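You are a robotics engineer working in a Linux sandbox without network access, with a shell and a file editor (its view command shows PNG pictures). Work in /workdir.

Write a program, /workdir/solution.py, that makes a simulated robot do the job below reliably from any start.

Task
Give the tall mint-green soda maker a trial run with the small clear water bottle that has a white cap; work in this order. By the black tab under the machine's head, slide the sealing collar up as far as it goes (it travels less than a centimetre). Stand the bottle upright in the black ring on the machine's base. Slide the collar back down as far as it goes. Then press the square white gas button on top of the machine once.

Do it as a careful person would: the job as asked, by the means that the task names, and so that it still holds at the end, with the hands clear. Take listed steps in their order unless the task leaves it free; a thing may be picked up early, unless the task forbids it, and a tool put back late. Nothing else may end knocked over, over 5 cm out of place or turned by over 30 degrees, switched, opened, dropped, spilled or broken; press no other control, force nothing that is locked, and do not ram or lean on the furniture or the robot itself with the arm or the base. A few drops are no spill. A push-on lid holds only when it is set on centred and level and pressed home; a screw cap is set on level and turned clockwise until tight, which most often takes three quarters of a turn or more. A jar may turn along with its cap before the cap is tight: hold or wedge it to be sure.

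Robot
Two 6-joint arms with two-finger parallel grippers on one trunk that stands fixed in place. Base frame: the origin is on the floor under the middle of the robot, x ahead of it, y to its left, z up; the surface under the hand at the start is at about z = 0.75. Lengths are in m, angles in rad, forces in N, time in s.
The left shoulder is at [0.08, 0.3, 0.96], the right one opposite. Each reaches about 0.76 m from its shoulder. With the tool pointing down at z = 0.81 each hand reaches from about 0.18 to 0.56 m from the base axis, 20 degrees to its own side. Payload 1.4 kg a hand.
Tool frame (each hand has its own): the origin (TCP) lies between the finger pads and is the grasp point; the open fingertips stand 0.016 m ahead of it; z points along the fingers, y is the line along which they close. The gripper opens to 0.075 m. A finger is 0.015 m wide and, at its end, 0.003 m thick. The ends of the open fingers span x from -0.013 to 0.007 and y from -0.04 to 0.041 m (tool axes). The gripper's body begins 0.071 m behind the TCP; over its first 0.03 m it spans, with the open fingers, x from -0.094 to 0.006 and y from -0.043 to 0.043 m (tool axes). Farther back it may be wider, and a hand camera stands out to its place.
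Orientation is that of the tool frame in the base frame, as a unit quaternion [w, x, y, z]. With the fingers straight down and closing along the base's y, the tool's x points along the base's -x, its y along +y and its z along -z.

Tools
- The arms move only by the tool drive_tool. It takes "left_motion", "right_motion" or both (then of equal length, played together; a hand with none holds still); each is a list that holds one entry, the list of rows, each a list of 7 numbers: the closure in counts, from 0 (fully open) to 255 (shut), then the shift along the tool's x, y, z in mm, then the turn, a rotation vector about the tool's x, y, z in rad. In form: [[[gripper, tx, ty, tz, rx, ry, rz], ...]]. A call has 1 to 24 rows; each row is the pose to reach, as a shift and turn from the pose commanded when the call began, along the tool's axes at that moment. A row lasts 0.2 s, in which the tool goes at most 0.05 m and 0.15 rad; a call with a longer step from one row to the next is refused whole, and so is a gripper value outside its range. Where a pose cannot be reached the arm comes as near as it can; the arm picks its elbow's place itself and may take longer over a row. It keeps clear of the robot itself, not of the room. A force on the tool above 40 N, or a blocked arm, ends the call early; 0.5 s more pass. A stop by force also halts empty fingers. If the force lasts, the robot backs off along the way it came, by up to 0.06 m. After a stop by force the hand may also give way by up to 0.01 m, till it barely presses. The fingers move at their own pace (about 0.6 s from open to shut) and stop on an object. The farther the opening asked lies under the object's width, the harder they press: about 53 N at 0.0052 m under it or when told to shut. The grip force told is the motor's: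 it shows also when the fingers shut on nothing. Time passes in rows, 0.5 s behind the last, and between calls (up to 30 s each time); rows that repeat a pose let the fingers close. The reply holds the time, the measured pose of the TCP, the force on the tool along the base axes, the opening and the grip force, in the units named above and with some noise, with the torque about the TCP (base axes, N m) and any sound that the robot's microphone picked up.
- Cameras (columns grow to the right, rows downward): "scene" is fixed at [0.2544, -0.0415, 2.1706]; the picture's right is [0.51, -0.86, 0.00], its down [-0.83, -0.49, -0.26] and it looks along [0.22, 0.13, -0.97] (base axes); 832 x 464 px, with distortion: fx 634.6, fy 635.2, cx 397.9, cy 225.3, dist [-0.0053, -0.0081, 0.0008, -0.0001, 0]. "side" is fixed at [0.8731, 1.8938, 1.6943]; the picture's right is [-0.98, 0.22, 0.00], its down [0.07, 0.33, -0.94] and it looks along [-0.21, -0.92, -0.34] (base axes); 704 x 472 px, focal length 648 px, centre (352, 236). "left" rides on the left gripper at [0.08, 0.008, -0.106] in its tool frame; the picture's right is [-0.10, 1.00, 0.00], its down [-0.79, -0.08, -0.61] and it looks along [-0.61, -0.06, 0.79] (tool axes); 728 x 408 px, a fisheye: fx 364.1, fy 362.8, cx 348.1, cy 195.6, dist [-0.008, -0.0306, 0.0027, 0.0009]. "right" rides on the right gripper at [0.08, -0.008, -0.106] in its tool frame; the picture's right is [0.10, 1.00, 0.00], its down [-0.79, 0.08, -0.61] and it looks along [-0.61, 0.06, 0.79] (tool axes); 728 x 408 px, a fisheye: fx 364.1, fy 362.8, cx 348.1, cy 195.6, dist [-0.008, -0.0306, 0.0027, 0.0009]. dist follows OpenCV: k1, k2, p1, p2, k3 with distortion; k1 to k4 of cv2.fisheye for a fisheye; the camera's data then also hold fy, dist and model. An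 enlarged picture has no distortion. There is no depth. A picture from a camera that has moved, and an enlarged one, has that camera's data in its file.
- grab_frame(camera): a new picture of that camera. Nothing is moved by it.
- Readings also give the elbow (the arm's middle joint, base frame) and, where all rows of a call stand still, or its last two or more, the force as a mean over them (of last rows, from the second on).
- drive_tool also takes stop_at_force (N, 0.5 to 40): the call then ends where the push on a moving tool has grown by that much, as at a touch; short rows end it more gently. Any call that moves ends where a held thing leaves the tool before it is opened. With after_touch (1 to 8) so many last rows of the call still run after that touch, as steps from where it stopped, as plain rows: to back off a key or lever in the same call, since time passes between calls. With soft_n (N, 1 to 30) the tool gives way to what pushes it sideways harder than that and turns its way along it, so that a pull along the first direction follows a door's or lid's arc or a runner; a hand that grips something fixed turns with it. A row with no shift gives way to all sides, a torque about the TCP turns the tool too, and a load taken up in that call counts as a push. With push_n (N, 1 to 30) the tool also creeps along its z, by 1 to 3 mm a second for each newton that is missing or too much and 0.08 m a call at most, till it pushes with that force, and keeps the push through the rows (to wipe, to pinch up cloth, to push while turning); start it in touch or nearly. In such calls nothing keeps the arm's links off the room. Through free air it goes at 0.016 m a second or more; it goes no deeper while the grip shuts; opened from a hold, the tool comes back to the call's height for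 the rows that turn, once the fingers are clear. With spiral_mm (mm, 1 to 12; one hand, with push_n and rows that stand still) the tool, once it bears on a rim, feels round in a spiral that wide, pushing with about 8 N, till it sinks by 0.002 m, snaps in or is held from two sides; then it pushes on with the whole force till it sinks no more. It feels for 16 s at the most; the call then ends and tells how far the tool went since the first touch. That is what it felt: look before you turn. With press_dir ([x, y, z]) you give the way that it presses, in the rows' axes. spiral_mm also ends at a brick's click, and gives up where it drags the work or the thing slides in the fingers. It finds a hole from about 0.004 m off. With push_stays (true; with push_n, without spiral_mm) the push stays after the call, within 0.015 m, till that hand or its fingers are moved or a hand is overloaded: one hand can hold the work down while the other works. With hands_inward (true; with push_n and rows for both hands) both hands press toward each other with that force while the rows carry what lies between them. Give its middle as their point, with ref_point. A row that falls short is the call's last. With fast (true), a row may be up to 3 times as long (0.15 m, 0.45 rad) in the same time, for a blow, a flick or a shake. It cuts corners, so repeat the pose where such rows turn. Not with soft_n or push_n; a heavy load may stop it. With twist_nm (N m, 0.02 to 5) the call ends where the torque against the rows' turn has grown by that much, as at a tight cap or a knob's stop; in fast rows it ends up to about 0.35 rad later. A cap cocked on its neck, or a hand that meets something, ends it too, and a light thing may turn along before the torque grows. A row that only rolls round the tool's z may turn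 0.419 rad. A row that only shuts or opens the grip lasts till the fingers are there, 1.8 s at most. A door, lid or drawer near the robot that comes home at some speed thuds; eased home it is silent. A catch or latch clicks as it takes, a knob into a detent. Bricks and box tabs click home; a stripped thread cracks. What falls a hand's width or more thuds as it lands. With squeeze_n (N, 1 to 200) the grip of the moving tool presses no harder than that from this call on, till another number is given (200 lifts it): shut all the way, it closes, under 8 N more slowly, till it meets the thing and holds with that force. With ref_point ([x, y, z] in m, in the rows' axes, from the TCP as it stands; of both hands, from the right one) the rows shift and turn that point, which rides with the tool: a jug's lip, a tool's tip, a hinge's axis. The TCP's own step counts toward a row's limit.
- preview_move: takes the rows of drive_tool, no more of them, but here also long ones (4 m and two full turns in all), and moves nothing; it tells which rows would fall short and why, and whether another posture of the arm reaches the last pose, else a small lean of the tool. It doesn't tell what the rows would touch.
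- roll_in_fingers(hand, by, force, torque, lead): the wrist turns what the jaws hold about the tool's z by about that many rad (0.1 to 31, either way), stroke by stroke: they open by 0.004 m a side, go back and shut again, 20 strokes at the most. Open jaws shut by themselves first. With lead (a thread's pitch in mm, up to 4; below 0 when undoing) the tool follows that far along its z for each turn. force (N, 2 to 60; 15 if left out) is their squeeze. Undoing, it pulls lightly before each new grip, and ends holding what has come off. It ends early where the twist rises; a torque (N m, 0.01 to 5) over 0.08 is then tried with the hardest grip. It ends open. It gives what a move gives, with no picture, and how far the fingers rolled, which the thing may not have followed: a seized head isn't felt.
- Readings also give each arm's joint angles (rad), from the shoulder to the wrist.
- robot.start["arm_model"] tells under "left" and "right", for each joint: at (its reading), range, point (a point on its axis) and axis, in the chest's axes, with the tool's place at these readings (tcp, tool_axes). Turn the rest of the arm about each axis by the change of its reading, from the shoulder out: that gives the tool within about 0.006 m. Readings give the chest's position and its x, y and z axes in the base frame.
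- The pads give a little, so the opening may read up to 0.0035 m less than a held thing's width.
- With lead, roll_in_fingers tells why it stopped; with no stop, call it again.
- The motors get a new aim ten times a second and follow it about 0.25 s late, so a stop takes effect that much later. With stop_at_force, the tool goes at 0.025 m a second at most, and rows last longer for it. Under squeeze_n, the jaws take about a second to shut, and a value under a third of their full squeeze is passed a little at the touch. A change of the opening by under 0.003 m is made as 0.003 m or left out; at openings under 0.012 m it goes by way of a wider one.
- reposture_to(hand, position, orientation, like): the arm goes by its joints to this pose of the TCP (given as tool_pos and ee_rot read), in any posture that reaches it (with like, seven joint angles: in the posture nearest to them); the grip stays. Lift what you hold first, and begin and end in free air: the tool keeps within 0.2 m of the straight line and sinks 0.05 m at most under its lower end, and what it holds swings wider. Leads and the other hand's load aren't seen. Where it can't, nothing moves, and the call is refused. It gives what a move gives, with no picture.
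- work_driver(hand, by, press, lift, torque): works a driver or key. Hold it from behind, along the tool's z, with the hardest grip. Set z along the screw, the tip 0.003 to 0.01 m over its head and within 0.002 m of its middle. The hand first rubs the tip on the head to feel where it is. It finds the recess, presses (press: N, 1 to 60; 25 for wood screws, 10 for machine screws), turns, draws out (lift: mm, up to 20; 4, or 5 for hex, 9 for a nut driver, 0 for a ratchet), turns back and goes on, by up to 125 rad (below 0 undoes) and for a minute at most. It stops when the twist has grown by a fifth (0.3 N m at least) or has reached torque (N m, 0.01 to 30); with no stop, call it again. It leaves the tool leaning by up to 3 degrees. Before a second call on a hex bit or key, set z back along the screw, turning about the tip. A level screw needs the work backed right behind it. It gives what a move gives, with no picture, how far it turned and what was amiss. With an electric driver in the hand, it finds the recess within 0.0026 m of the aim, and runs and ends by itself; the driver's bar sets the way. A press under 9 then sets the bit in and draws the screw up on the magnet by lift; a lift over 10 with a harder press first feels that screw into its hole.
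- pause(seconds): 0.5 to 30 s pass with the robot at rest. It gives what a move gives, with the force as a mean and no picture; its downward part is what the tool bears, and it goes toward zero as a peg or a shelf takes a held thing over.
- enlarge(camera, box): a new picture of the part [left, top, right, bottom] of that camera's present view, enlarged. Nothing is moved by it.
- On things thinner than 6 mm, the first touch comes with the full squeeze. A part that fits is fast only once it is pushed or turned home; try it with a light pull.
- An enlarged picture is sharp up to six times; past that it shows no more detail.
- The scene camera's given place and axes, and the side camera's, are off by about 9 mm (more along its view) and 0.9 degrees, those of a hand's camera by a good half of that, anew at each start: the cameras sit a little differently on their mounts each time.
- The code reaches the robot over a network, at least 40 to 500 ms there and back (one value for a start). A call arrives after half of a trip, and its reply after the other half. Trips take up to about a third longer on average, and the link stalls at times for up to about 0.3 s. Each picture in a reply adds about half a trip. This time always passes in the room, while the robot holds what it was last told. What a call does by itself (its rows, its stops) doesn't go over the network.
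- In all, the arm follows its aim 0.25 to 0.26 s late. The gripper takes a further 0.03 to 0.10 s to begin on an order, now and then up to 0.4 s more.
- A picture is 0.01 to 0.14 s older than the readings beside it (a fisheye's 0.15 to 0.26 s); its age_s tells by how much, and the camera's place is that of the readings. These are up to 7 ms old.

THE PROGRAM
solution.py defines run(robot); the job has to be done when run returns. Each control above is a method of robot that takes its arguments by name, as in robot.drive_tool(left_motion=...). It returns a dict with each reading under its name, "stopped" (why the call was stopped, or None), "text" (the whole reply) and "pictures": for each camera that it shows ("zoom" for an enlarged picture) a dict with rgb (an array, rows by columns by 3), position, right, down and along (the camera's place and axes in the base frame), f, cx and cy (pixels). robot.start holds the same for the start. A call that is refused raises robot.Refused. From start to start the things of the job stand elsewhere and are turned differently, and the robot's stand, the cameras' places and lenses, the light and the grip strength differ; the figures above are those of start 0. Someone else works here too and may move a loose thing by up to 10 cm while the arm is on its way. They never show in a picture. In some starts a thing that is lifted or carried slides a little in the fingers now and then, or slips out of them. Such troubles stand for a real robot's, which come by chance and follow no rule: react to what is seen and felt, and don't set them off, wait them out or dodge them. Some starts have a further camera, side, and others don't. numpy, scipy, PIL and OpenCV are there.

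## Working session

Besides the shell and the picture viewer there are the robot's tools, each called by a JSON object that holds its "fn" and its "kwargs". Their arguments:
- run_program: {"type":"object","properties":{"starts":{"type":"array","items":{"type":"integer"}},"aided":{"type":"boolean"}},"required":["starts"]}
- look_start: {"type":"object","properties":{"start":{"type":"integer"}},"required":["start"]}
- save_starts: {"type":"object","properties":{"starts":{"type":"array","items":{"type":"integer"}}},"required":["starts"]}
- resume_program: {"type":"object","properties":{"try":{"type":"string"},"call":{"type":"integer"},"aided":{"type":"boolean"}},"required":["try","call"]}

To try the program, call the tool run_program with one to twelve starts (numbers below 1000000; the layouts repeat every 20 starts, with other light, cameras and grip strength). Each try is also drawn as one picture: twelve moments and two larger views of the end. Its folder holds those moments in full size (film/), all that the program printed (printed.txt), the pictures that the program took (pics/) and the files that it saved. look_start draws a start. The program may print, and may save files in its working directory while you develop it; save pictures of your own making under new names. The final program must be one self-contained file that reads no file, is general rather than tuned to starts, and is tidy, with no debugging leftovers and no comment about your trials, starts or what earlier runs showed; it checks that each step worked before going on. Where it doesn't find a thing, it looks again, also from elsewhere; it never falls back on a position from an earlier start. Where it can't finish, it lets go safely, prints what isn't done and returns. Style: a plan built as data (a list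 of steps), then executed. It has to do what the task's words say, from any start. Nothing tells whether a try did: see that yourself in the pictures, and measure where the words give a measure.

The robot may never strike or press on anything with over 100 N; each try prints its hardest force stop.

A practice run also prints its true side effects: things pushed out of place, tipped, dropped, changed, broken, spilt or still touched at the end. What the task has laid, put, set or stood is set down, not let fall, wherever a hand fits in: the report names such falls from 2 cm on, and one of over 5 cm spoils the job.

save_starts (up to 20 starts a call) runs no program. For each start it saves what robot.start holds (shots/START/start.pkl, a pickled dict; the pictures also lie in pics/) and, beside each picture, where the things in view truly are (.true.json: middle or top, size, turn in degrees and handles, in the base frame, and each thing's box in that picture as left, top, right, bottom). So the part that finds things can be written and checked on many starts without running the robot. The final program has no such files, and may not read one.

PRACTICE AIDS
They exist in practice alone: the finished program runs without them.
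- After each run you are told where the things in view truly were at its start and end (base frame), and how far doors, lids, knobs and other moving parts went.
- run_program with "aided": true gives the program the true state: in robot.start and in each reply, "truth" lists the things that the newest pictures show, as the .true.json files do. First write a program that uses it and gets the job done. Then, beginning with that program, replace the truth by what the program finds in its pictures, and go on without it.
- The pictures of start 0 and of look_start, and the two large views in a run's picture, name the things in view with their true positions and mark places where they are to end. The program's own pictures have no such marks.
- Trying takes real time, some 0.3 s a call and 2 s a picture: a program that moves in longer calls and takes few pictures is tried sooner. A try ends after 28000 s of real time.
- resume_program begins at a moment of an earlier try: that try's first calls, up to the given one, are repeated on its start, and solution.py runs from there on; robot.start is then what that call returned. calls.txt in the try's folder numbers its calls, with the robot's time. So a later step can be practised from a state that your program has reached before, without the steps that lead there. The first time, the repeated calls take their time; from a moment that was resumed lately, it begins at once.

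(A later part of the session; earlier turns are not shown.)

```bash
cd /workdir; python3 -c "
import json,pickle,numpy as np
for i in range(20):
    t=json.load(open(f'shots/{i}/pics/000_scene.true.json'))['things']
    s=pickle.load(open(f'shots/{i}/start.pkl','rb'))
    print(i, list(s['pictures']), s['left_tool_pos'], s['right_tool_pos'], s['chest position'], s['pictures']['scene']['position'], s['pictures']['scene']['rgb'].shape, s['pictures']['scene']['f'])
    for x in t:
        if 'soda' in x['name'] or 'bottle' in x['name']:
            print('    ',{k:v for k,v in x.items() if k not in ('box','moves','axis')})
    print('    others:',[(x['name'],x.get('centre')) for x in t if not('soda' in x['name'] or 'bottle' in x['name'])and 'tablet' not in x['name']])
"; python3 -c "
import cv2,numpy,scipy,PIL;print(cv2.__version__,numpy.__version__,scipy.__version__,PIL.__version__)"; python3 -c "import matplotlib; print(matplotlib.__version__)"; which gcc g++ cc
```

```text
0 ['scene', 'right', 'left', 'side'] [0.3962, 0.3001, 0.8848] [0.3933, -0.3008, 0.8839] [-0.0001, -0.0, 0.96] [ 0.2544 -0.0415  2.1706] (464, 832, 3) 634.6
     {'name': 'soda maker sealing collar', 'centre': [0.586, 0.13, 1.002], 'handles': [[0.54, 0.13, 1.002]], 'now': 0.0075, 'shut_open': [0.0, 0.008]}
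     {'name': 'spring water bottle', 'centre': [0.606, -0.01, 0.85], 'size': [0.062, 0.062, 0.2], 'yaw': -125.0, 'tilt': 0, 'foot_top_z': [0.75, 0.95]}
     {'name': 'soda maker stand', 'top': [0.6, 0.13, 0.764], 'size': [0.083, 0.083], 'yaw': -90.0}
     {'name': 'soda maker gas button', 'centre': [0.61, 0.13, 1.088], 'now': -0.0, 'shut_open': [0.0, 0.004]}
     {'name': 'soda maker', 'centre': [0.65, 0.13, 0.922], 'size': [0.12, 0.22, 0.344], 'yaw': -90.0, 'tilt': 0, 'foot_top_z': [0.75, 1.094]}
    others: [('red napkin', [0.45, -0.35, 0.752]), ('red napkin', [0.449, 0.551, 0.75]), ('sunday pill box lid', [0.713, 0.536, 0.778]), ('saturday pill box lid', [0.713, 0.574, 0.778])]
1 ['scene', 'right', 'left', 'side'] [0.3993, 0.3032, 0.8856] [0.3972, -0.2973, 0.8844] [0.0001, -0.0, 0.9599] [ 0.3291 -0.1302  1.8161] (464, 832, 3) 601.1
     {'name': 'soda maker sealing collar', 'centre': [0.586, 0.08, 1.002], 'handles': [[0.54, 0.08, 1.002]], 'now': 0.0075, 'shut_open': [0.0, 0.008]}
     {'name': 'spring water bottle', 'centre': [0.571, -0.095, 0.85], 'size': [0.062, 0.062, 0.2], 'yaw': 46.0, 'tilt': 0, 'foot_top_z': [0.75, 0.95]}
     {'name': 'soda maker stand', 'top': [0.6, 0.08, 0.764], 'size': [0.083, 0.083], 'yaw': -90.0}
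     {'name': 'soda maker gas button', 'centre': [0.61, 0.08, 1.088], 'now': -0.0, 'shut_open': [0.0, 0.004]}
     {'name': 'soda maker', 'centre': [0.65, 0.08, 0.922], 'size': [0.12, 0.22, 0.344], 'yaw': -90.0, 'tilt': 0, 'foot_top_z': [0.75, 1.094]}
    others: [('red napkin', [0.45, -0.4, 0.752]), ('red napkin', [0.449, 0.501, 0.75]), ('sunday pill box lid', [0.713, 0.486, 0.778]), ('saturday pill box lid', [0.713, 0.524, 0.778]), ('friday pill box lid', [0.713, 0.562, 0.778]), ('thursday pill box lid', [0.713, 0.6, 0.778])]
2 ['scene', 'right', 'left', 'side'] [0.3973, 0.2994, 0.8854] [0.397, -0.3032, 0.8844] [0.0, -0.0, 0.96] [ 0.2542 -0.4838  1.6402] (464, 832, 3) 413.8
     {'name': 'soda maker sealing collar', 'centre': [0.636, 0.08, 1.002], 'handles': [[0.59, 0.08, 1.002]], 'now': 0.0075, 'shut_open': [0.0, 0.008]}
     {'name': 'spring water bottle', 'centre': [0.775, -0.11, 0.85], 'size': [0.062, 0.062, 0.2], 'yaw': 69.0, 'tilt': 0, 'foot_top_z': [0.75, 0.95]}
     {'name': 'soda maker stand', 'top': [0.65, 0.08, 0.764], 'size': [0.083, 0.083], 'yaw': -90.0}
     {'name': 'soda maker gas button', 'centre': [0.66, 0.08, 1.088], 'now': -0.0, 'shut_open': [0.0, 0.004]}
     {'name': 'soda maker', 'centre': [0.7, 0.08, 0.922], 'size': [0.12, 0.22, 0.344], 'yaw': -90.0, 'tilt': 0, 'foot_top_z': [0.75, 1.094]}
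    others: [('red napkin', [0.5, -0.4, 0.752]), ('red napkin', [0.499, 0.501, 0.75]), ('sunday pill box lid', [0.763, 0.486, 0.778]), ('saturday pill box lid', [0.763, 0.524, 0.778])]
3 ['scene', 'right', 'left', 'side'] [0.3928, 0.2983, 0.8895] [0.398, -0.299, 0.8845] [0.0, -0.0001, 0.96] [ 0.6593 -0.2863  1.8218] (464, 832, 3) 634.6
     {'name': 'soda maker sealing collar', 'centre': [0.636, 0.13, 1.002], 'handles': [[0.59, 0.13, 1.002]], 'now': 0.0075, 'shut_open': [0.0, 0.008]}
     {'name': 'spring water bottle', 'centre': [0.773, -0.056, 0.85], 'size': [0.062, 0.062, 0.2], 'yaw': -130.0, 'tilt': 0, 'foot_top_z': [0.75, 0.95]}
     {'name': 'soda maker stand', 'top': [0.65, 0.13, 0.764], 'size': [0.083, 0.083], 'yaw': -90.0}
     {'name': 'soda maker gas button', 'centre': [0.66, 0.13, 1.088], 'now': -0.0, 'shut_open': [0.0, 0.004]}
     {'name': 'soda maker', 'centre': [0.7, 0.13, 0.922], 'size': [0.12, 0.22, 0.344], 'yaw': -90.0, 'tilt': 0, 'foot_top_z': [0.75, 1.094]}
    others: [('red napkin', [0.5, -0.35, 0.752]), ('red napkin', [0.499, 0.551, 0.75])]
4 ['scene', 'right', 'left', 'side'] [0.3972, 0.2998, 0.8851] [0.3969, -0.3029, 0.8845] [-0.0001, -0.0001, 0.9599] [ 0.4007 -0.2762  1.7871] (464, 832, 3) 634.6
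     {'name': 'soda maker sealing collar', 'centre': [0.586, 0.08, 1.002], 'handles': [[0.54, 0.08, 1.002]], 'now': 0.0075, 'shut_open': [0.0, 0.008]}
     {'name': 'spring water bottle', 'centre': [0.522, -0.068, 0.85], 'size': [0.062, 0.062, 0.2], 'yaw': -133.0, 'tilt': 0, 'foot_top_z': [0.75, 0.95]}
     {'name': 'soda maker stand', 'top': [0.6, 0.08, 0.764], 'size': [0.083, 0.083], 'yaw': -90.0}
     {'name': 'soda maker gas button', 'centre': [0.61, 0.08, 1.088], 'now': -0.0, 'shut_open': [0.0, 0.004]}
     {'name': 'soda maker', 'centre': [0.65, 0.08, 0.922], 'size': [0.12, 0.22, 0.344], 'yaw': -90.0, 'tilt': 0, 'foot_top_z': [0.75, 1.094]}
    others: [('red napkin', [0.45, -0.4, 0.752]), ('red napkin', [0.449, 0.501, 0.75]), ('sunday pill box lid', [0.713, 0.486, 0.778]), ('saturday pill box lid', [0.713, 0.524, 0.778]), ('friday pill box lid', [0.713, 0.562, 0.778]), ('thursday pill box lid', [0.713, 0.6, 0.778])]
5 ['scene', 'right', 'left', 'side'] [0.3972, 0.3015, 0.8854] [0.3993, -0.2973, 0.8843] [-0.0001, -0.0002, 0.96] [0.5818 0.6393 1.4832] (464, 832, 3) 514.0
     {'name': 'soda maker sealing collar', 'centre': [0.536, 0.13, 1.002], 'handles': [[0.49, 0.13, 1.002]], 'now': 0.0075, 'shut_open': [0.0, 0.008]}
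     {'name': 'spring water bottle', 'centre': [0.477, -0.158, 0.85], 'size': [0.062, 0.062, 0.2], 'yaw': -59.0, 'tilt': 0, 'foot_top_z': [0.75, 0.95]}
     {'name': 'soda maker stand', 'top': [0.55, 0.13, 0.764], 'size': [0.083, 0.083], 'yaw': -90.0}
     {'name': 'soda maker gas button', 'centre': [0.56, 0.13, 1.088], 'now': -0.0, 'shut_open': [0.0, 0.004]}
     {'name': 'soda maker', 'centre': [0.6, 0.13, 0.922], 'size': [0.12, 0.22, 0.344], 'yaw': -90.0, 'tilt': 0, 'foot_top_z': [0.75, 1.094]}
    others: [('red napkin', [0.4, -0.35, 0.752]), ('red napkin', [0.399, 0.551, 0.75]), ('sunday pill box lid', [0.663, 0.536, 0.778]), ('saturday pill box lid', [0.663, 0.574, 0.778]), ('friday pill box lid', [0.663, 0.612, 0.778])]
6 ['scene', 'right', 'left', 'side'] [0.3959, 0.3032, 0.8857] [0.3974, -0.3029, 0.8845] [-0.0002, 0.0, 0.9598] [ 0.2486 -0.0521  1.811 ] (464, 832, 3) 494.5
     {'name': 'soda maker sealing collar', 'centre': [0.636, 0.08, 1.002], 'handles': [[0.59, 0.08, 1.002]], 'now': 0.0075, 'shut_open': [0.0, 0.008]}
     {'name': 'spring water bottle', 'centre': [0.52, -0.092, 0.85], 'size': [0.062, 0.062, 0.2], 'yaw': 128.0, 'tilt': 0, 'foot_top_z': [0.75, 0.95]}
     {'name': 'soda maker stand', 'top': [0.65, 0.08, 0.764], 'size': [0.083, 0.083], 'yaw': -90.0}
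     {'name': 'soda maker gas button', 'centre': [0.66, 0.08, 1.088], 'now': -0.0, 'shut_open': [0.0, 0.004]}
     {'name': 'soda maker', 'centre': [0.7, 0.08, 0.922], 'size': [0.12, 0.22, 0.344], 'yaw': -90.0, 'tilt': 0, 'foot_top_z': [0.75, 1.094]}
    others: [('red napkin', [0.5, -0.4, 0.752]), ('red napkin', [0.499, 0.501, 0.75]), ('sunday pill box lid', [0.763, 0.486, 0.778]), ('saturday pill box lid', [0.763, 0.524, 0.778])]
7 ['scene', 'right', 'left', 'side'] [0.3964, 0.3014, 0.8852] [0.3971, -0.3006, 0.8844] [0.0, -0.0, 0.96] [ 0.2951 -0.1899  1.7979] (464, 832, 3) 497.9
     {'name': 'soda maker sealing collar', 'centre': [0.586, 0.08, 1.002], 'handles': [[0.54, 0.08, 1.002]], 'now': 0.0075, 'shut_open': [0.0, 0.008]}
     {'name': 'spring water bottle', 'centre': [0.603, -0.239, 0.85], 'size': [0.062, 0.062, 0.2], 'yaw': 20.0, 'tilt': 0, 'foot_top_z': [0.75, 0.95]}
     {'name': 'soda maker stand', 'top': [0.6, 0.08, 0.764], 'size': [0.083, 0.083], 'yaw': -90.0}
     {'name': 'soda maker gas button', 'centre': [0.61, 0.08, 1.088], 'now': -0.0, 'shut_open': [0.0, 0.004]}
     {'name': 'soda maker', 'centre': [0.65, 0.08, 0.922], 'size': [0.12, 0.22, 0.344], 'yaw': -90.0, 'tilt': 0, 'foot_top_z': [0.75, 1.094]}
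    others: [('red napkin', [0.45, -0.4, 0.752]), ('red napkin', [0.449, 0.501, 0.75]), ('sunday pill box lid', [0.713, 0.486, 0.778]), ('saturday pill box lid', [0.713, 0.524, 0.778]), ('friday pill box lid', [0.713, 0.562, 0.778]), ('thursday pill box lid', [0.713, 0.6, 0.778])]
8 ['scene', 'right', 'left', 'side'] [0.396, 0.2992, 0.884] [0.3965, -0.3002, 0.8841] [-0.0001, -0.0001, 0.9601] [ 0.3404 -0.1     1.8309] (464, 832, 3) 621.0
     {'name': 'soda maker sealing collar', 'centre': [0.636, 0.13, 1.002], 'handles': [[0.59, 0.13, 1.002]], 'now': 0.0075, 'shut_open': [0.0, 0.008]}
     {'name': 'spring water bottle', 'centre': [0.702, -0.115, 0.85], 'size': [0.062, 0.062, 0.2], 'yaw': 45.0, 'tilt': 0, 'foot_top_z': [0.75, 0.95]}
     {'name': 'soda maker stand', 'top': [0.65, 0.13, 0.764], 'size': [0.083, 0.083], 'yaw': -90.0}
     {'name': 'soda maker gas button', 'centre': [0.66, 0.13, 1.088], 'now': -0.0, 'shut_open': [0.0, 0.004]}
     {'name': 'soda maker', 'centre': [0.7, 0.13, 0.922], 'size': [0.12, 0.22, 0.344], 'yaw': -90.0, 'tilt': 0, 'foot_top_z': [0.75, 1.094]}
    others: [('red napkin', [0.5, -0.35, 0.752]), ('red napkin', [0.499, 0.551, 0.75])]
9 ['scene', 'right', 'left', 'side'] [0.3969, 0.2981, 0.885] [0.3981, -0.3011, 0.8844] [0.0, -0.0001, 0.9599] [ 0.3056 -0.0437  1.8281] (464, 832, 3) 603.4
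     {'name': 'soda maker sealing collar', 'centre': [0.536, 0.13, 1.002], 'handles': [[0.49, 0.13, 1.002]], 'now': 0.0075, 'shut_open': [0.0, 0.008]}
     {'name': 'spring water bottle', 'centre': [0.515, -0.041, 0.85], 'size': [0.062, 0.062, 0.2], 'yaw': -8.0, 'tilt': 0, 'foot_top_z': [0.75, 0.95]}
     {'name': 'soda maker stand', 'top': [0.55, 0.13, 0.764], 'size': [0.083, 0.083], 'yaw': -90.0}
     {'name': 'soda maker gas button', 'centre': [0.56, 0.13, 1.088], 'now': -0.0, 'shut_open': [0.0, 0.004]}
     {'name': 'soda maker', 'centre': [0.6, 0.13, 0.922], 'size': [0.12, 0.22, 0.344], 'yaw': -90.0, 'tilt': 0, 'foot_top_z': [0.75, 1.094]}
    others: [('red napkin', [0.4, -0.35, 0.752]), ('red napkin', [0.399, 0.551, 0.75]), ('sunday pill box lid', [0.663, 0.536, 0.778]), ('saturday pill box lid', [0.663, 0.574, 0.778]), ('friday pill box lid', [0.663, 0.612, 0.778])]
10 ['scene', 'right', 'left', 'side'] [0.394, 0.2993, 0.8923] [0.3969, -0.3005, 0.884] [0.0001, 0.0, 0.9597] [ 0.5303 -0.24    1.8225] (464, 832, 3) 634.6
     {'name': 'soda maker sealing collar', 'centre': [0.586, 0.13, 1.002], 'handles': [[0.54, 0.13, 1.002]], 'now': 0.0075, 'shut_open': [0.0, 0.008]}
     {'name': 'spring water bottle', 'centre': [0.744, -0.037, 0.85], 'size': [0.062, 0.062, 0.2], 'yaw': 90.0, 'tilt': 0, 'foot_top_z': [0.75, 0.95]}
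     {'name': 'soda maker stand', 'top': [0.6, 0.13, 0.764], 'size': [0.083, 0.083], 'yaw': -90.0}
     {'name': 'soda maker gas button', 'centre': [0.61, 0.13, 1.088], 'now': -0.0, 'shut_open': [0.0, 0.004]}
     {'name': 'soda maker', 'centre': [0.65, 0.13, 0.922], 'size': [0.12, 0.22, 0.344], 'yaw': -90.0, 'tilt': 0, 'foot_top_z': [0.75, 1.094]}
    others: [('red napkin', [0.45, -0.35, 0.752]), ('red napkin', [0.449, 0.551, 0.75]), ('sunday pill box lid', [0.713, 0.536, 0.778]), ('saturday pill box lid', [0.713, 0.574, 0.778])]
11 ['scene', 'right', 'left', 'side'] [0.3973, 0.3009, 0.8851] [0.3977, -0.3031, 0.8844] [0.0001, 0.0, 0.9601] [ 0.299  -0.2071  2.1606] (464, 832, 3) 634.6
     {'name': 'soda maker sealing collar', 'centre': [0.586, 0.08, 1.002], 'handles': [[0.54, 0.08, 1.002]], 'now': 0.0075, 'shut_open': [0.0, 0.008]}
     {'name': 'spring water bottle', 'centre': [0.622, -0.224, 0.85], 'size': [0.062, 0.062, 0.2], 'yaw': -141.0, 'tilt': 0, 'foot_top_z': [0.75, 0.95]}
     {'name': 'soda maker stand', 'top': [0.6, 0.08, 0.764], 'size': [0.083, 0.083], 'yaw': -90.0}
     {'name': 'soda maker gas button', 'centre': [0.61, 0.08, 1.088], 'now': -0.0, 'shut_open': [0.0, 0.004]}
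     {'name': 'soda maker', 'centre': [0.65, 0.08, 0.922], 'size': [0.12, 0.22, 0.344], 'yaw': -90.0, 'tilt': 0, 'foot_top_z': [0.75, 1.094]}
    others: [('red napkin', [0.45, -0.4, 0.752]), ('red napkin', [0.449, 0.501, 0.75]), ('sunday pill box lid', [0.713, 0.486, 0.778]), ('saturday pill box lid', [0.713, 0.524, 0.778]), ('friday pill box lid', [0.713, 0.562, 0.778]), ('thursday pill box lid', [0.713, 0.6, 0.778])]
12 ['scene', 'right', 'left', 'side'] [0.3967, 0.3027, 0.8927] [0.3976, -0.2975, 0.8841] [-0.0001, 0.0002, 0.96] [0.1447 0.3196 2.0958] (464, 832, 3) 634.6
     {'name': 'soda maker sealing collar', 'centre': [0.536, 0.08, 1.002], 'handles': [[0.49, 0.08, 1.002]], 'now': 0.0075, 'shut_open': [0.0, 0.008]}
     {'name': 'spring water bottle', 'centre': [0.656, -0.094, 0.85], 'size': [0.062, 0.062, 0.2], 'yaw': 104.0, 'tilt': 0, 'foot_top_z': [0.75, 0.95]}
     {'name': 'soda maker stand', 'top': [0.55, 0.08, 0.764], 'size': [0.083, 0.083], 'yaw': -90.0}
     {'name': 'soda maker gas button', 'centre': [0.56, 0.08, 1.088], 'now': -0.0, 'shut_open': [0.0, 0.004]}
     {'name': 'soda maker', 'centre': [0.6, 0.08, 0.922], 'size': [0.12, 0.22, 0.344], 'yaw': -90.0, 'tilt': 0, 'foot_top_z': [0.75, 1.094]}
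    others: [('red napkin', [0.4, -0.4, 0.752]), ('red napkin', [0.399, 0.501, 0.75]), ('sunday pill box lid', [0.663, 0.486, 0.778]), ('saturday pill box lid', [0.663, 0.524, 0.778]), ('friday pill box lid', [0.663, 0.562, 0.778]), ('thursday pill box lid', [0.663, 0.6, 0.778]), ('weekly pill box', [0.67, 0.6, 0.763])]
13 ['scene', 'right', 'left', 'side'] [0.3952, 0.2992, 0.8867] [0.397, -0.3036, 0.884] [-0.0, -0.0001, 0.9601] [ 0.1517 -0.0937  1.7831] (464, 832, 3) 580.7
     {'name': 'soda maker sealing collar', 'centre': [0.536, 0.03, 1.002], 'handles': [[0.49, 0.03, 1.002]], 'now': 0.0075, 'shut_open': [0.0, 0.008]}
     {'name': 'spring water bottle', 'centre': [0.529, -0.179, 0.85], 'size': [0.062, 0.062, 0.2], 'yaw': -10.0, 'tilt': 0, 'foot_top_z': [0.75, 0.95]}
     {'name': 'soda maker stand', 'top': [0.55, 0.03, 0.764], 'size': [0.083, 0.083], 'yaw': -90.0}
     {'name': 'soda maker gas button', 'centre': [0.56, 0.03, 1.088], 'now': -0.0, 'shut_open': [0.0, 0.004]}
     {'name': 'soda maker', 'centre': [0.6, 0.03, 0.922], 'size': [0.12, 0.22, 0.344], 'yaw': -90.0, 'tilt': 0, 'foot_top_z': [0.75, 1.094]}
    others: [('red napkin', [0.4, -0.45, 0.752]), ('red napkin', [0.399, 0.451, 0.75]), ('sunday pill box lid', [0.663, 0.436, 0.778]), ('saturday pill box lid', [0.663, 0.474, 0.778]), ('friday pill box lid', [0.663, 0.512, 0.778]), ('thursday pill box lid', [0.663, 0.55, 0.778]), ('weekly pill box', [0.67, 0.55, 0.763])]
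14 ['scene', 'right', 'left', 'side'] [0.3994, 0.2999, 0.885] [0.3966, -0.2973, 0.8839] [0.0002, 0.0001, 0.9601] [ 0.3214 -0.1242  1.8149] (464, 832, 3) 634.6
     {'name': 'soda maker sealing collar', 'centre': [0.536, 0.13, 1.002], 'handles': [[0.49, 0.13, 1.002]], 'now': 0.0075, 'shut_open': [0.0, 0.008]}
     {'name': 'spring water bottle', 'centre': [0.692, -0.069, 0.85], 'size': [0.062, 0.062, 0.2], 'yaw': -60.0, 'tilt': 0, 'foot_top_z': [0.75, 0.95]}
     {'name': 'soda maker stand', 'top': [0.55, 0.13, 0.764], 'size': [0.083, 0.083], 'yaw': -90.0}
     {'name': 'soda maker gas button', 'centre': [0.56, 0.13, 1.088], 'now': -0.0, 'shut_open': [0.0, 0.004]}
     {'name': 'soda maker', 'centre': [0.6, 0.13, 0.922], 'size': [0.12, 0.22, 0.344], 'yaw': -90.0, 'tilt': 0, 'foot_top_z': [0.75, 1.094]}
    others: [('red napkin', [0.4, -0.35, 0.752]), ('red napkin', [0.399, 0.551, 0.75]), ('sunday pill box lid', [0.663, 0.536, 0.778]), ('saturday pill box lid', [0.663, 0.574, 0.778]), ('friday pill box lid', [0.663, 0.612, 0.778])]
15 ['scene', 'right', 'left', 'side'] [0.3968, 0.3001, 0.8853] [0.3973, -0.3013, 0.884] [0.0, -0.0003, 0.9602] [ 0.3405 -0.1338  1.8215] (464, 832, 3) 527.9
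     {'name': 'soda maker sealing collar', 'centre': [0.586, 0.08, 1.002], 'handles': [[0.54, 0.08, 1.002]], 'now': 0.0075, 'shut_open': [0.0, 0.008]}
     {'name': 'spring water bottle', 'centre': [0.691, -0.129, 0.85], 'size': [0.062, 0.062, 0.2], 'yaw': 89.0, 'tilt': 0, 'foot_top_z': [0.75, 0.95]}
     {'name': 'soda maker stand', 'top': [0.6, 0.08, 0.764], 'size': [0.083, 0.083], 'yaw': -90.0}
     {'name': 'soda maker gas button', 'centre': [0.61, 0.08, 1.088], 'now': -0.0, 'shut_open': [0.0, 0.004]}
     {'name': 'soda maker', 'centre': [0.65, 0.08, 0.922], 'size': [0.12, 0.22, 0.344], 'yaw': -90.0, 'tilt': 0, 'foot_top_z': [0.75, 1.094]}
    others: [('red napkin', [0.45, -0.4, 0.752]), ('red napkin', [0.449, 0.501, 0.75]), ('sunday pill box lid', [0.713, 0.486, 0.778]), ('saturday pill box lid', [0.713, 0.524, 0.778]), ('friday pill box lid', [0.713, 0.562, 0.778]), ('thursday pill box lid', [0.713, 0.6, 0.778])]
16 ['scene', 'right', 'left', 'side'] [0.3974, 0.2987, 0.8849] [0.3937, -0.2999, 0.8842] [-0.0003, -0.0, 0.9601] [ 0.2723 -0.0982  1.8148] (464, 832, 3) 507.2
     {'name': 'soda maker sealing collar', 'centre': [0.586, 0.08, 1.002], 'handles': [[0.54, 0.08, 1.002]], 'now': 0.0075, 'shut_open': [0.0, 0.008]}
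     {'name': 'spring water bottle', 'centre': [0.497, -0.111, 0.85], 'size': [0.062, 0.062, 0.2], 'yaw': -66.0, 'tilt': 0, 'foot_top_z': [0.75, 0.95]}
     {'name': 'soda maker stand', 'top': [0.6, 0.08, 0.764], 'size': [0.083, 0.083], 'yaw': -90.0}
     {'name': 'soda maker gas button', 'centre': [0.61, 0.08, 1.088], 'now': -0.0, 'shut_open': [0.0, 0.004]}
     {'name': 'soda maker', 'centre': [0.65, 0.08, 0.922], 'size': [0.12, 0.22, 0.344], 'yaw': -90.0, 'tilt': 0, 'foot_top_z': [0.75, 1.094]}
    others: [('red napkin', [0.45, -0.4, 0.752]), ('red napkin', [0.449, 0.501, 0.75]), ('sunday pill box lid', [0.713, 0.486, 0.778]), ('saturday pill box lid', [0.713, 0.524, 0.778]), ('friday pill box lid', [0.713, 0.562, 0.778]), ('thursday pill box lid', [0.713, 0.6, 0.778])]
17 ['scene', 'right', 'left', 'side'] [0.3987, 0.3019, 0.8853] [0.3975, -0.2995, 0.8844] [0.0001, -0.0001, 0.9599] [ 0.3687 -0.1055  1.8375] (464, 832, 3) 634.6
     {'name': 'soda maker sealing collar', 'centre': [0.636, 0.13, 1.002], 'handles': [[0.59, 0.13, 1.002]], 'now': 0.0075, 'shut_open': [0.0, 0.008]}
     {'name': 'spring water bottle', 'centre': [0.709, -0.084, 0.85], 'size': [0.062, 0.062, 0.2], 'yaw': -24.0, 'tilt': 0, 'foot_top_z': [0.75, 0.95]}
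     {'name': 'soda maker stand', 'top': [0.65, 0.13, 0.764], 'size': [0.083, 0.083], 'yaw': -90.0}
     {'name': 'soda maker gas button', 'centre': [0.66, 0.13, 1.088], 'now': -0.0, 'shut_open': [0.0, 0.004]}
     {'name': 'soda maker', 'centre': [0.7, 0.13, 0.922], 'size': [0.12, 0.22, 0.344], 'yaw': -90.0, 'tilt': 0, 'foot_top_z': [0.75, 1.094]}
    others: [('red napkin', [0.5, -0.35, 0.752]), ('red napkin', [0.499, 0.551, 0.75]), ('sunday pill box lid', [0.763, 0.536, 0.778])]
18 ['scene', 'right', 'left', 'side'] [0.3975, 0.3002, 0.8869] [0.398, -0.3012, 0.8843] [0.0, -0.0001, 0.96] [ 0.2538 -0.201   1.7873] (464, 832, 3) 556.1
     {'name': 'soda maker sealing collar', 'centre': [0.536, 0.03, 1.002], 'handles': [[0.49, 0.03, 1.002]], 'now': 0.0075, 'shut_open': [0.0, 0.008]}
     {'name': 'spring water bottle', 'centre': [0.576, -0.211, 0.85], 'size': [0.062, 0.062, 0.2], 'yaw': -49.0, 'tilt': 0, 'foot_top_z': [0.75, 0.95]}
     {'name': 'soda maker stand', 'top': [0.55, 0.03, 0.764], 'size': [0.083, 0.083], 'yaw': -90.0}
     {'name': 'soda maker gas button', 'centre': [0.56, 0.03, 1.088], 'now': -0.0, 'shut_open': [0.0, 0.004]}
     {'name': 'soda maker', 'centre': [0.6, 0.03, 0.922], 'size': [0.12, 0.22, 0.344], 'yaw': -90.0, 'tilt': 0, 'foot_top_z': [0.75, 1.094]}
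    others: [('red napkin', [0.4, -0.45, 0.752]), ('red napkin', [0.399, 0.451, 0.75]), ('sunday pill box lid', [0.663, 0.436, 0.778]), ('saturday pill box lid', [0.663, 0.474, 0.778]), ('friday pill box lid', [0.663, 0.512, 0.778]), ('thursday pill box lid', [0.663, 0.55, 0.778]), ('weekly pill box', [0.67, 0.55, 0.763])]
19 ['scene', 'right', 'left', 'side'] [0.3995, 0.3027, 0.885] [0.3979, -0.3029, 0.8845] [-0.0001, 0.0003, 0.9599] [ 0.2646 -0.0457  1.8135] (464, 832, 3) 618.7
     {'name': 'soda maker sealing collar', 'centre': [0.586, 0.08, 1.002], 'handles': [[0.54, 0.08, 1.002]], 'now': 0.0075, 'shut_open': [0.0, 0.008]}
     {'name': 'spring water bottle', 'centre': [0.746, -0.097, 0.85], 'size': [0.062, 0.062, 0.2], 'yaw': -150.0, 'tilt': 0, 'foot_top_z': [0.75, 0.95]}
     {'name': 'soda maker stand', 'top': [0.6, 0.08, 0.764], 'size': [0.083, 0.083], 'yaw': -90.0}
     {'name': 'soda maker gas button', 'centre': [0.61, 0.08, 1.088], 'now': -0.0, 'shut_open': [0.0, 0.004]}
     {'name': 'soda maker', 'centre': [0.65, 0.08, 0.922], 'size': [0.12, 0.22, 0.344], 'yaw': -90.0, 'tilt': 0, 'foot_top_z': [0.75, 1.094]}
    others: [('red napkin', [0.45, -0.4, 0.752]), ('red napkin', [0.449, 0.501, 0.75]), ('sunday pill box lid', [0.713, 0.486, 0.778]), ('saturday pill box lid', [0.713, 0.524, 0.778]), ('friday pill box lid', [0.713, 0.562, 0.778]), ('thursday pill box lid', [0.713, 0.6, 0.778])]
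4.12.0 2.3.5 1.16.1 12.3.0Traceback (most recent call last):
  File "<string>", line 1, in <module>
    import matplotlib; print(matplotlib.__version__)
    ^^^^^^^^^^^^^^^^^
ModuleNotFoundError: No module named 'matplotlib'
which: no gcc in (/usr/local/sbin:/usr/local/bin:/usr/sbin:/usr/bin:/sbin:/bin)
which: no g++ in (/usr/local/sbin:/usr/local/bin:/usr/sbin:/usr/bin:/sbin:/bin)
which: no cc in (/usr/local/sbin:/usr/local/bin:/usr/sbin:/usr/bin:/sbin:/bin)
```

```bash
cd /workdir; mkdir -p v; python3 -c "
import pickle,numpy as np,cv2
for part in range(4):
    ims=[]
    for i in range(part*6,min(20,part*6+6)):
        s=pickle.load(open(f'shots/{i}/start.pkl','rb'))
        im=s['pictures']['scene']['rgb'].copy()
        im=cv2.resize(im,(832,464))
        cv2.putText(im,str(i),(10,30),0,1,(255,255,0),2)
        ims.append(im)
    while len(ims)%2: ims.append(ims[0]*0)
    g=np.vstack([np.hstack(ims[k:k+2]) for k in range(0,len(ims),2)])
    cv2.imwrite(f'v/scenes{part}.png',g[:,:,::-1])
"
```

```text
(no output)
```

View /workdir/v/scenes0.png

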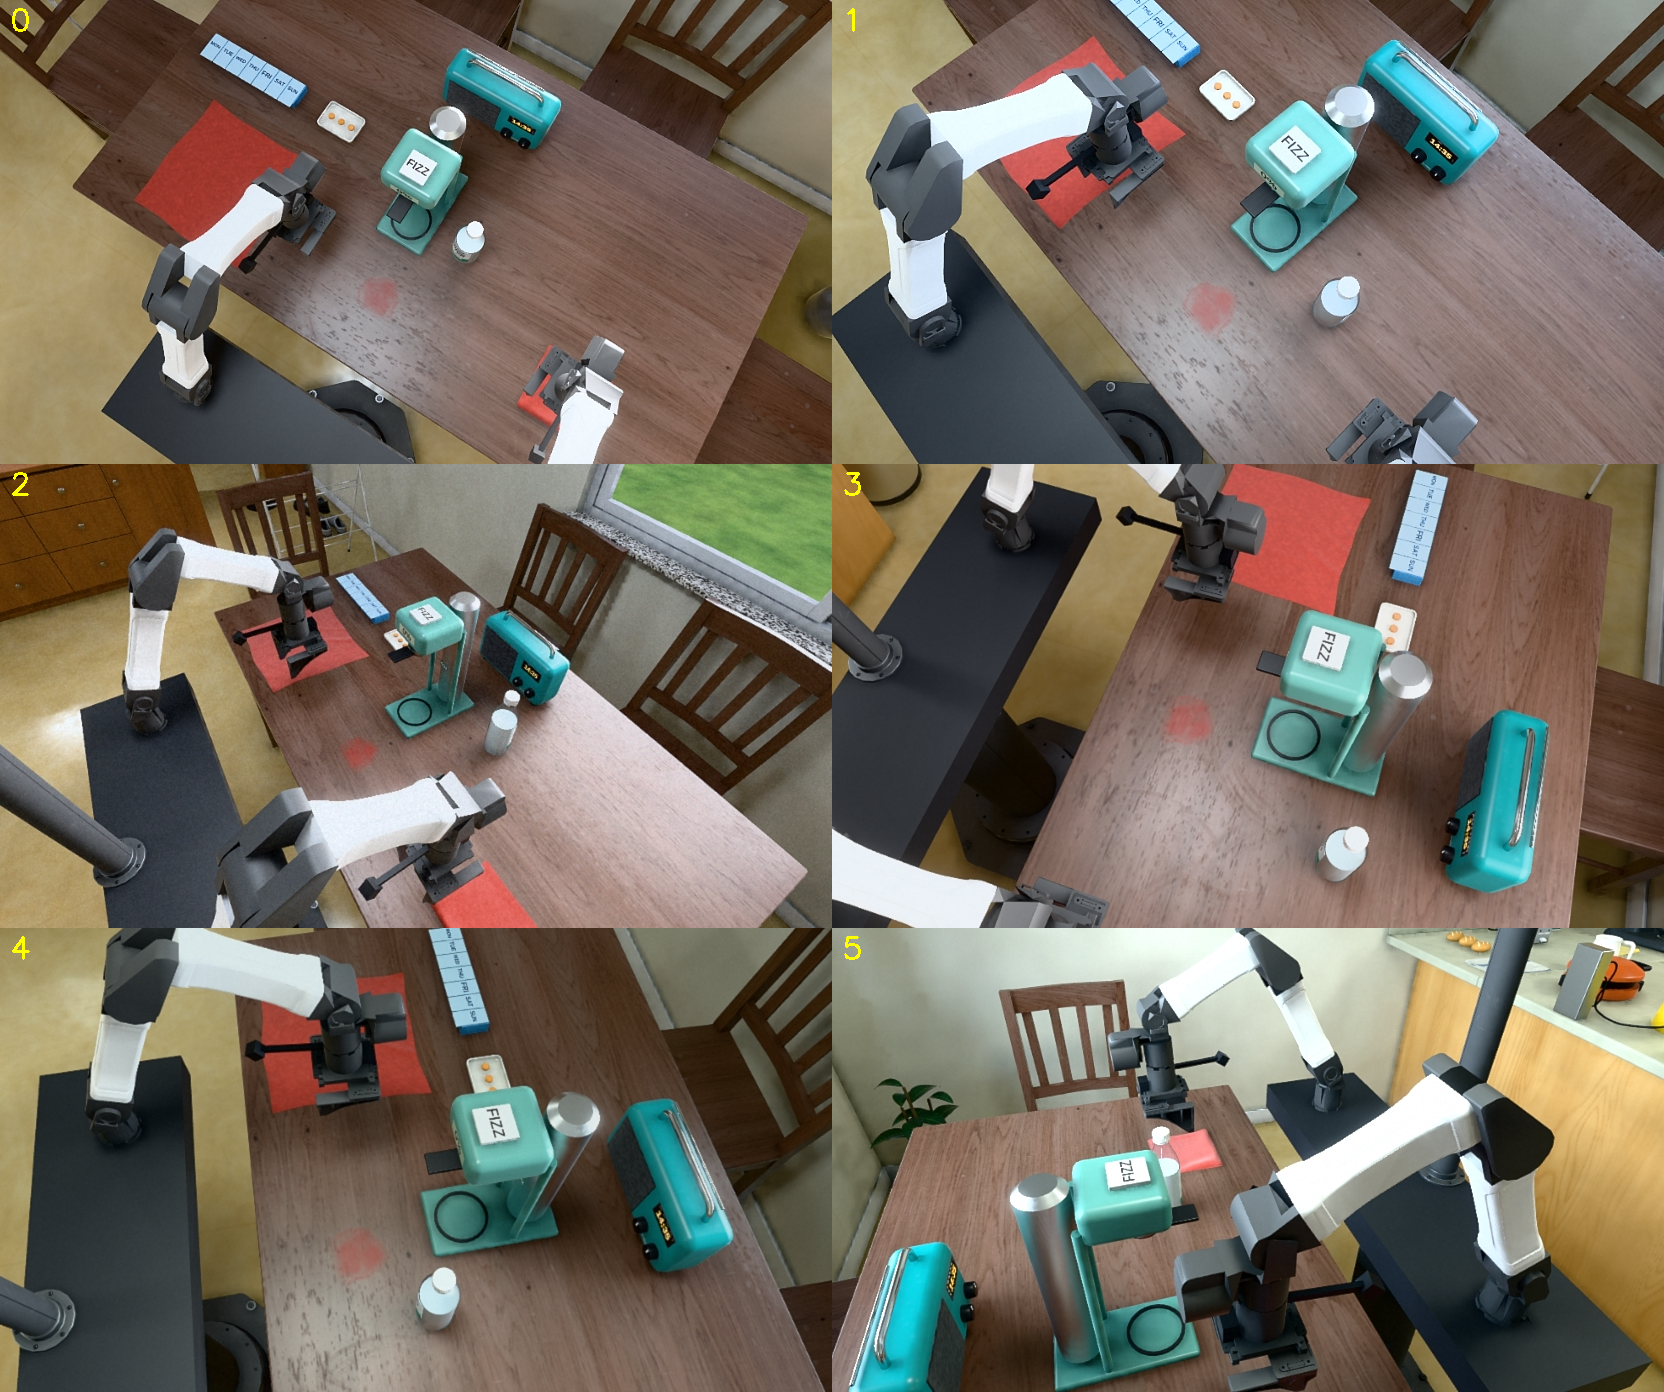

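View /workdir/v/scenes1.png

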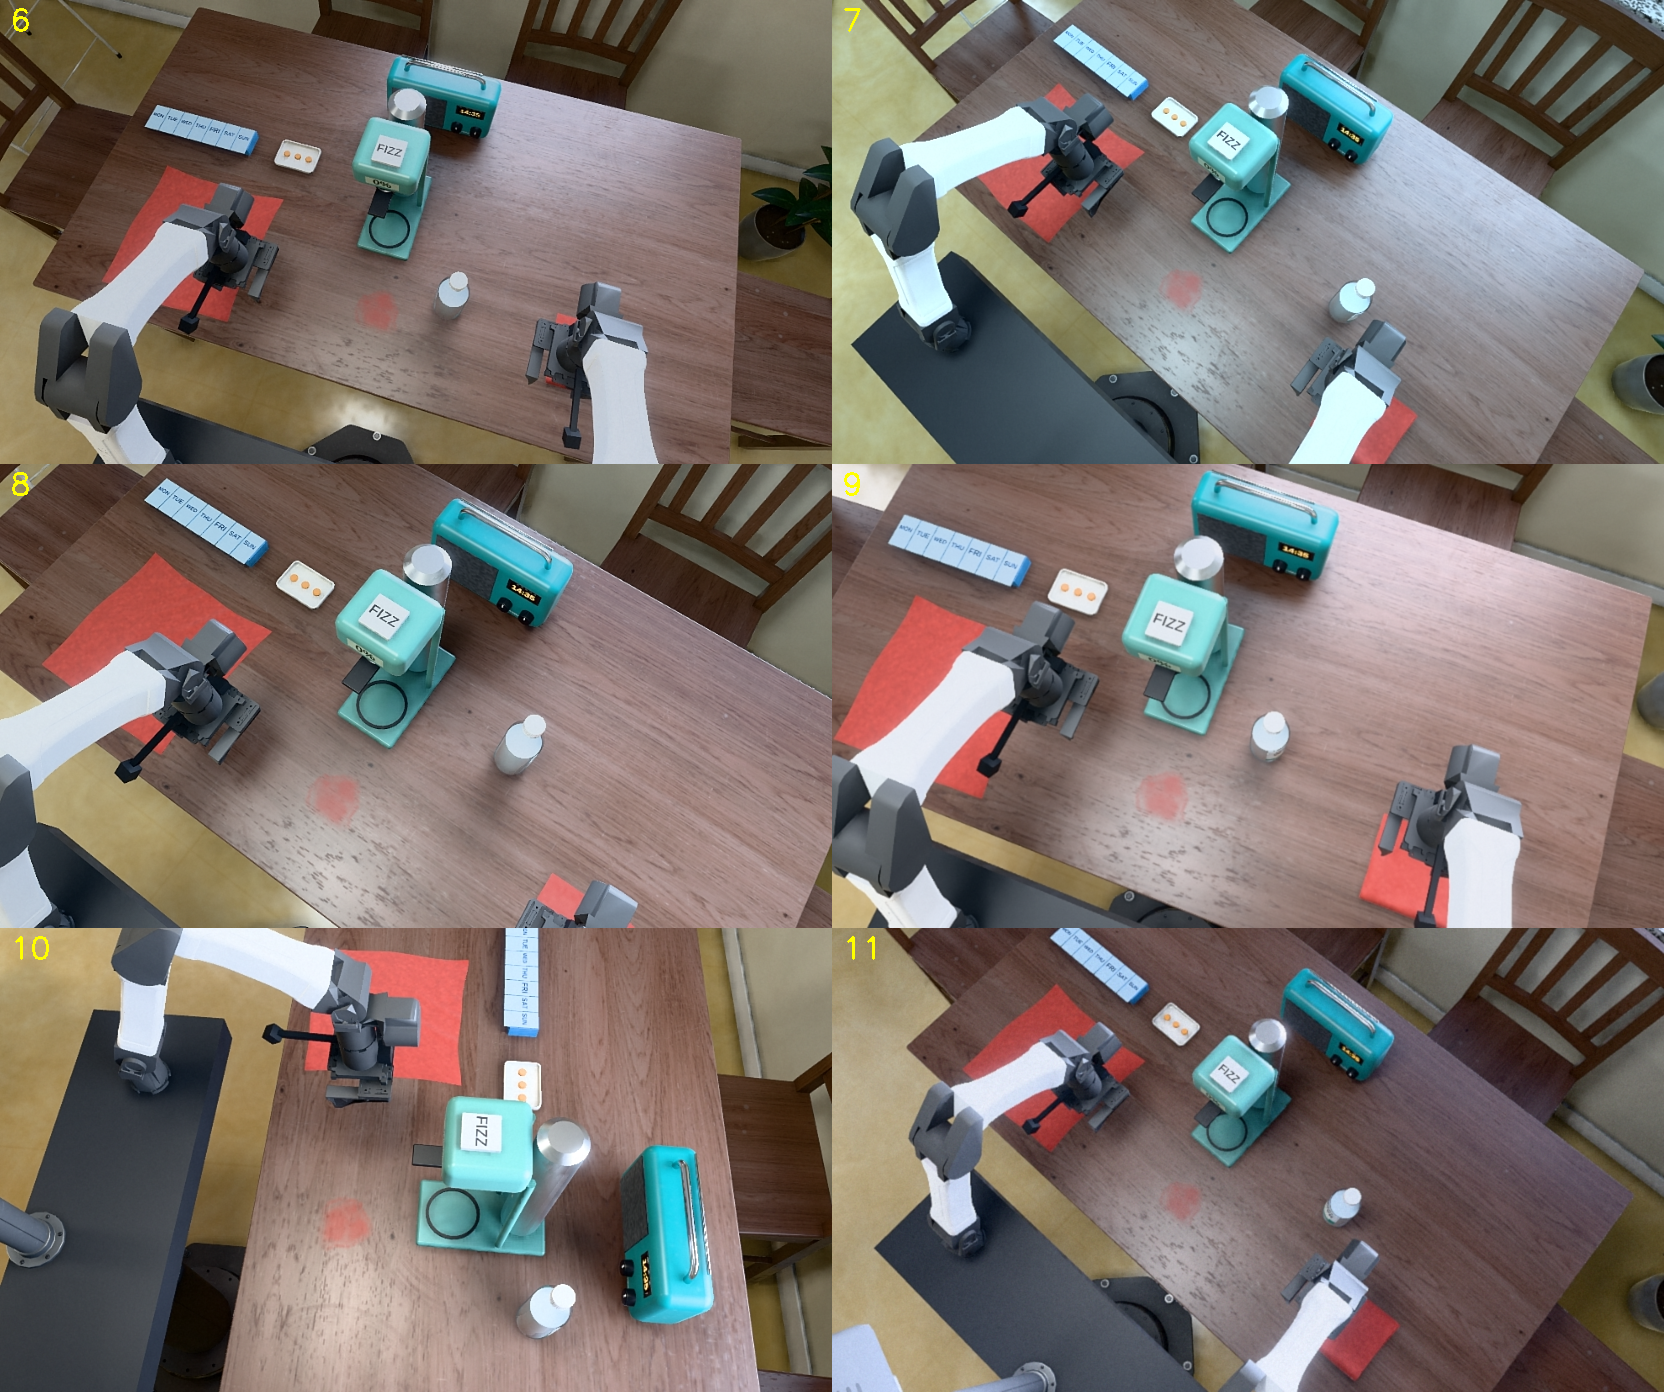

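View /workdir/v/scenes2.png

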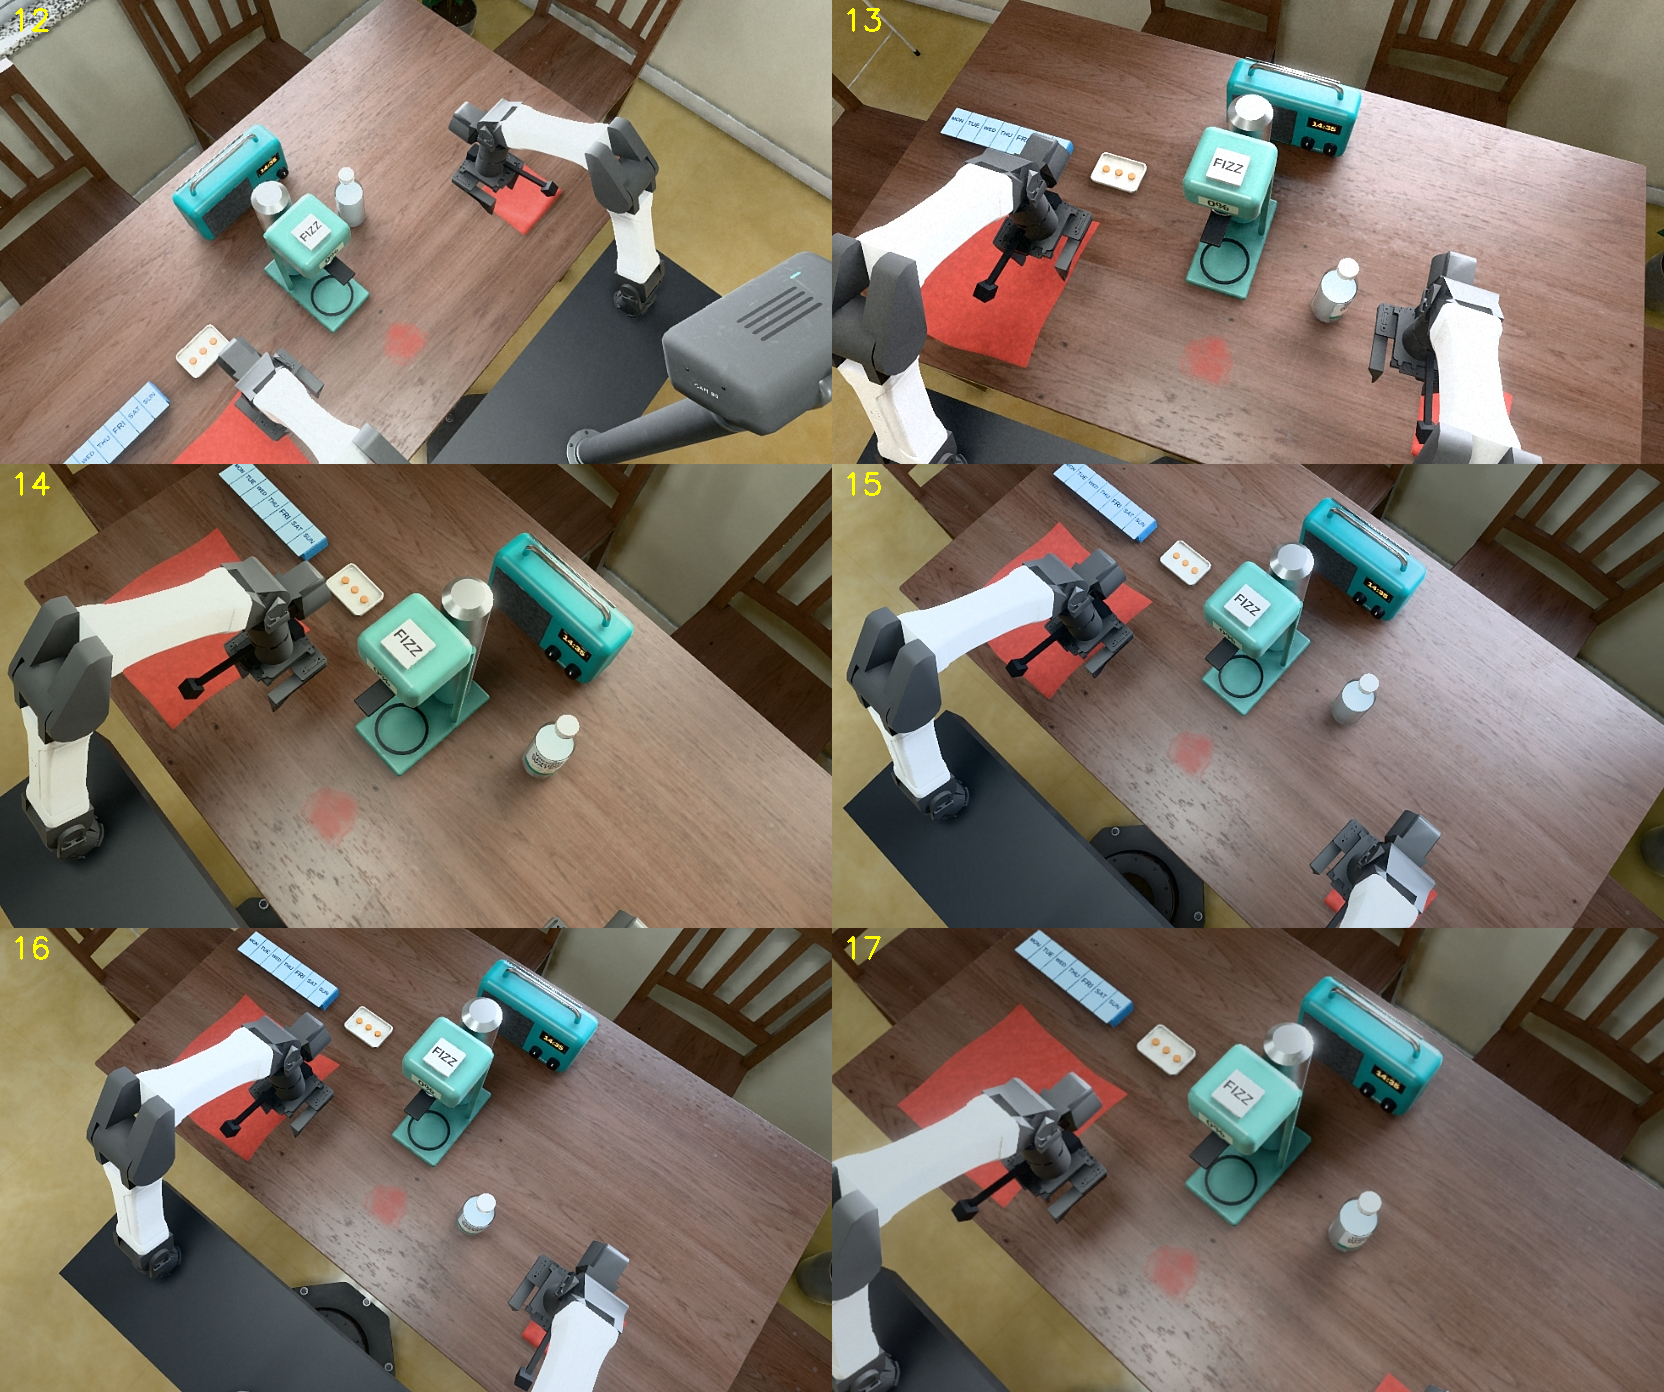

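```bash
cd /workdir; cat > solution.py <<'EOF'
import numpy as np
def proj(p, X):
    d = np.asarray(X) - p['position']
    z = d @ p['along']
    return np.array([p['cx'] + p['f'] * (d @ p['right']) / z, p['cy'] + p['f'] * (d @ p['down']) / z])
def run(robot):
    s = robot.start
    T = {t['name']: t for t in s['truth']} if isinstance(s['truth'], list) else s['truth']
    print(T)
    c = np.array(T['soda maker stand']['top'])
    b = np.array(T['spring water bottle']['centre'])
    for cam in ('side', 'scene'):
        p = s['pictures'][cam]
        H, W = p['rgb'].shape[:2]
        for X, k in ((c + [0.03, 0, 0.16], 3), (c + [-0.01, 0, 0.25], 6), (c + [0, 0, 0.0], 6), (b, 5)):
            u = proj(p, X)
            w, h = W / k / 2, H / k / 2
            r = robot.enlarge(camera=cam, box=[int(u[0] - w), int(u[1] - h), int(u[0] + w), int(u[1] + h)])
            z = r['pictures']['zoom']
            print(cam, {a: (v if a != 'rgb' else v.shape) for a, v in z.items()}, list(r['pictures']))
    print(r['text'])
    r = robot.drive_tool(right_motion=[[[0, 0, 0, -20, 0, 0, 0], [0, 0, 0, -40, 0, 0, 0]]])
    print(r['text'], list(r['pictures']), [k for k in r])
    r = robot.preview_move(right_motion=[[[0, 0, 0, -20, 0, 0, 0], [0, -600, 0, -40, 0, -1.5, 0]]])
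    print(r['text'], [k for k in r])
    r = robot.grab_frame(camera='right')
    print(r['text'], [k for k in r])
EOF
```

```text
(no output)
```

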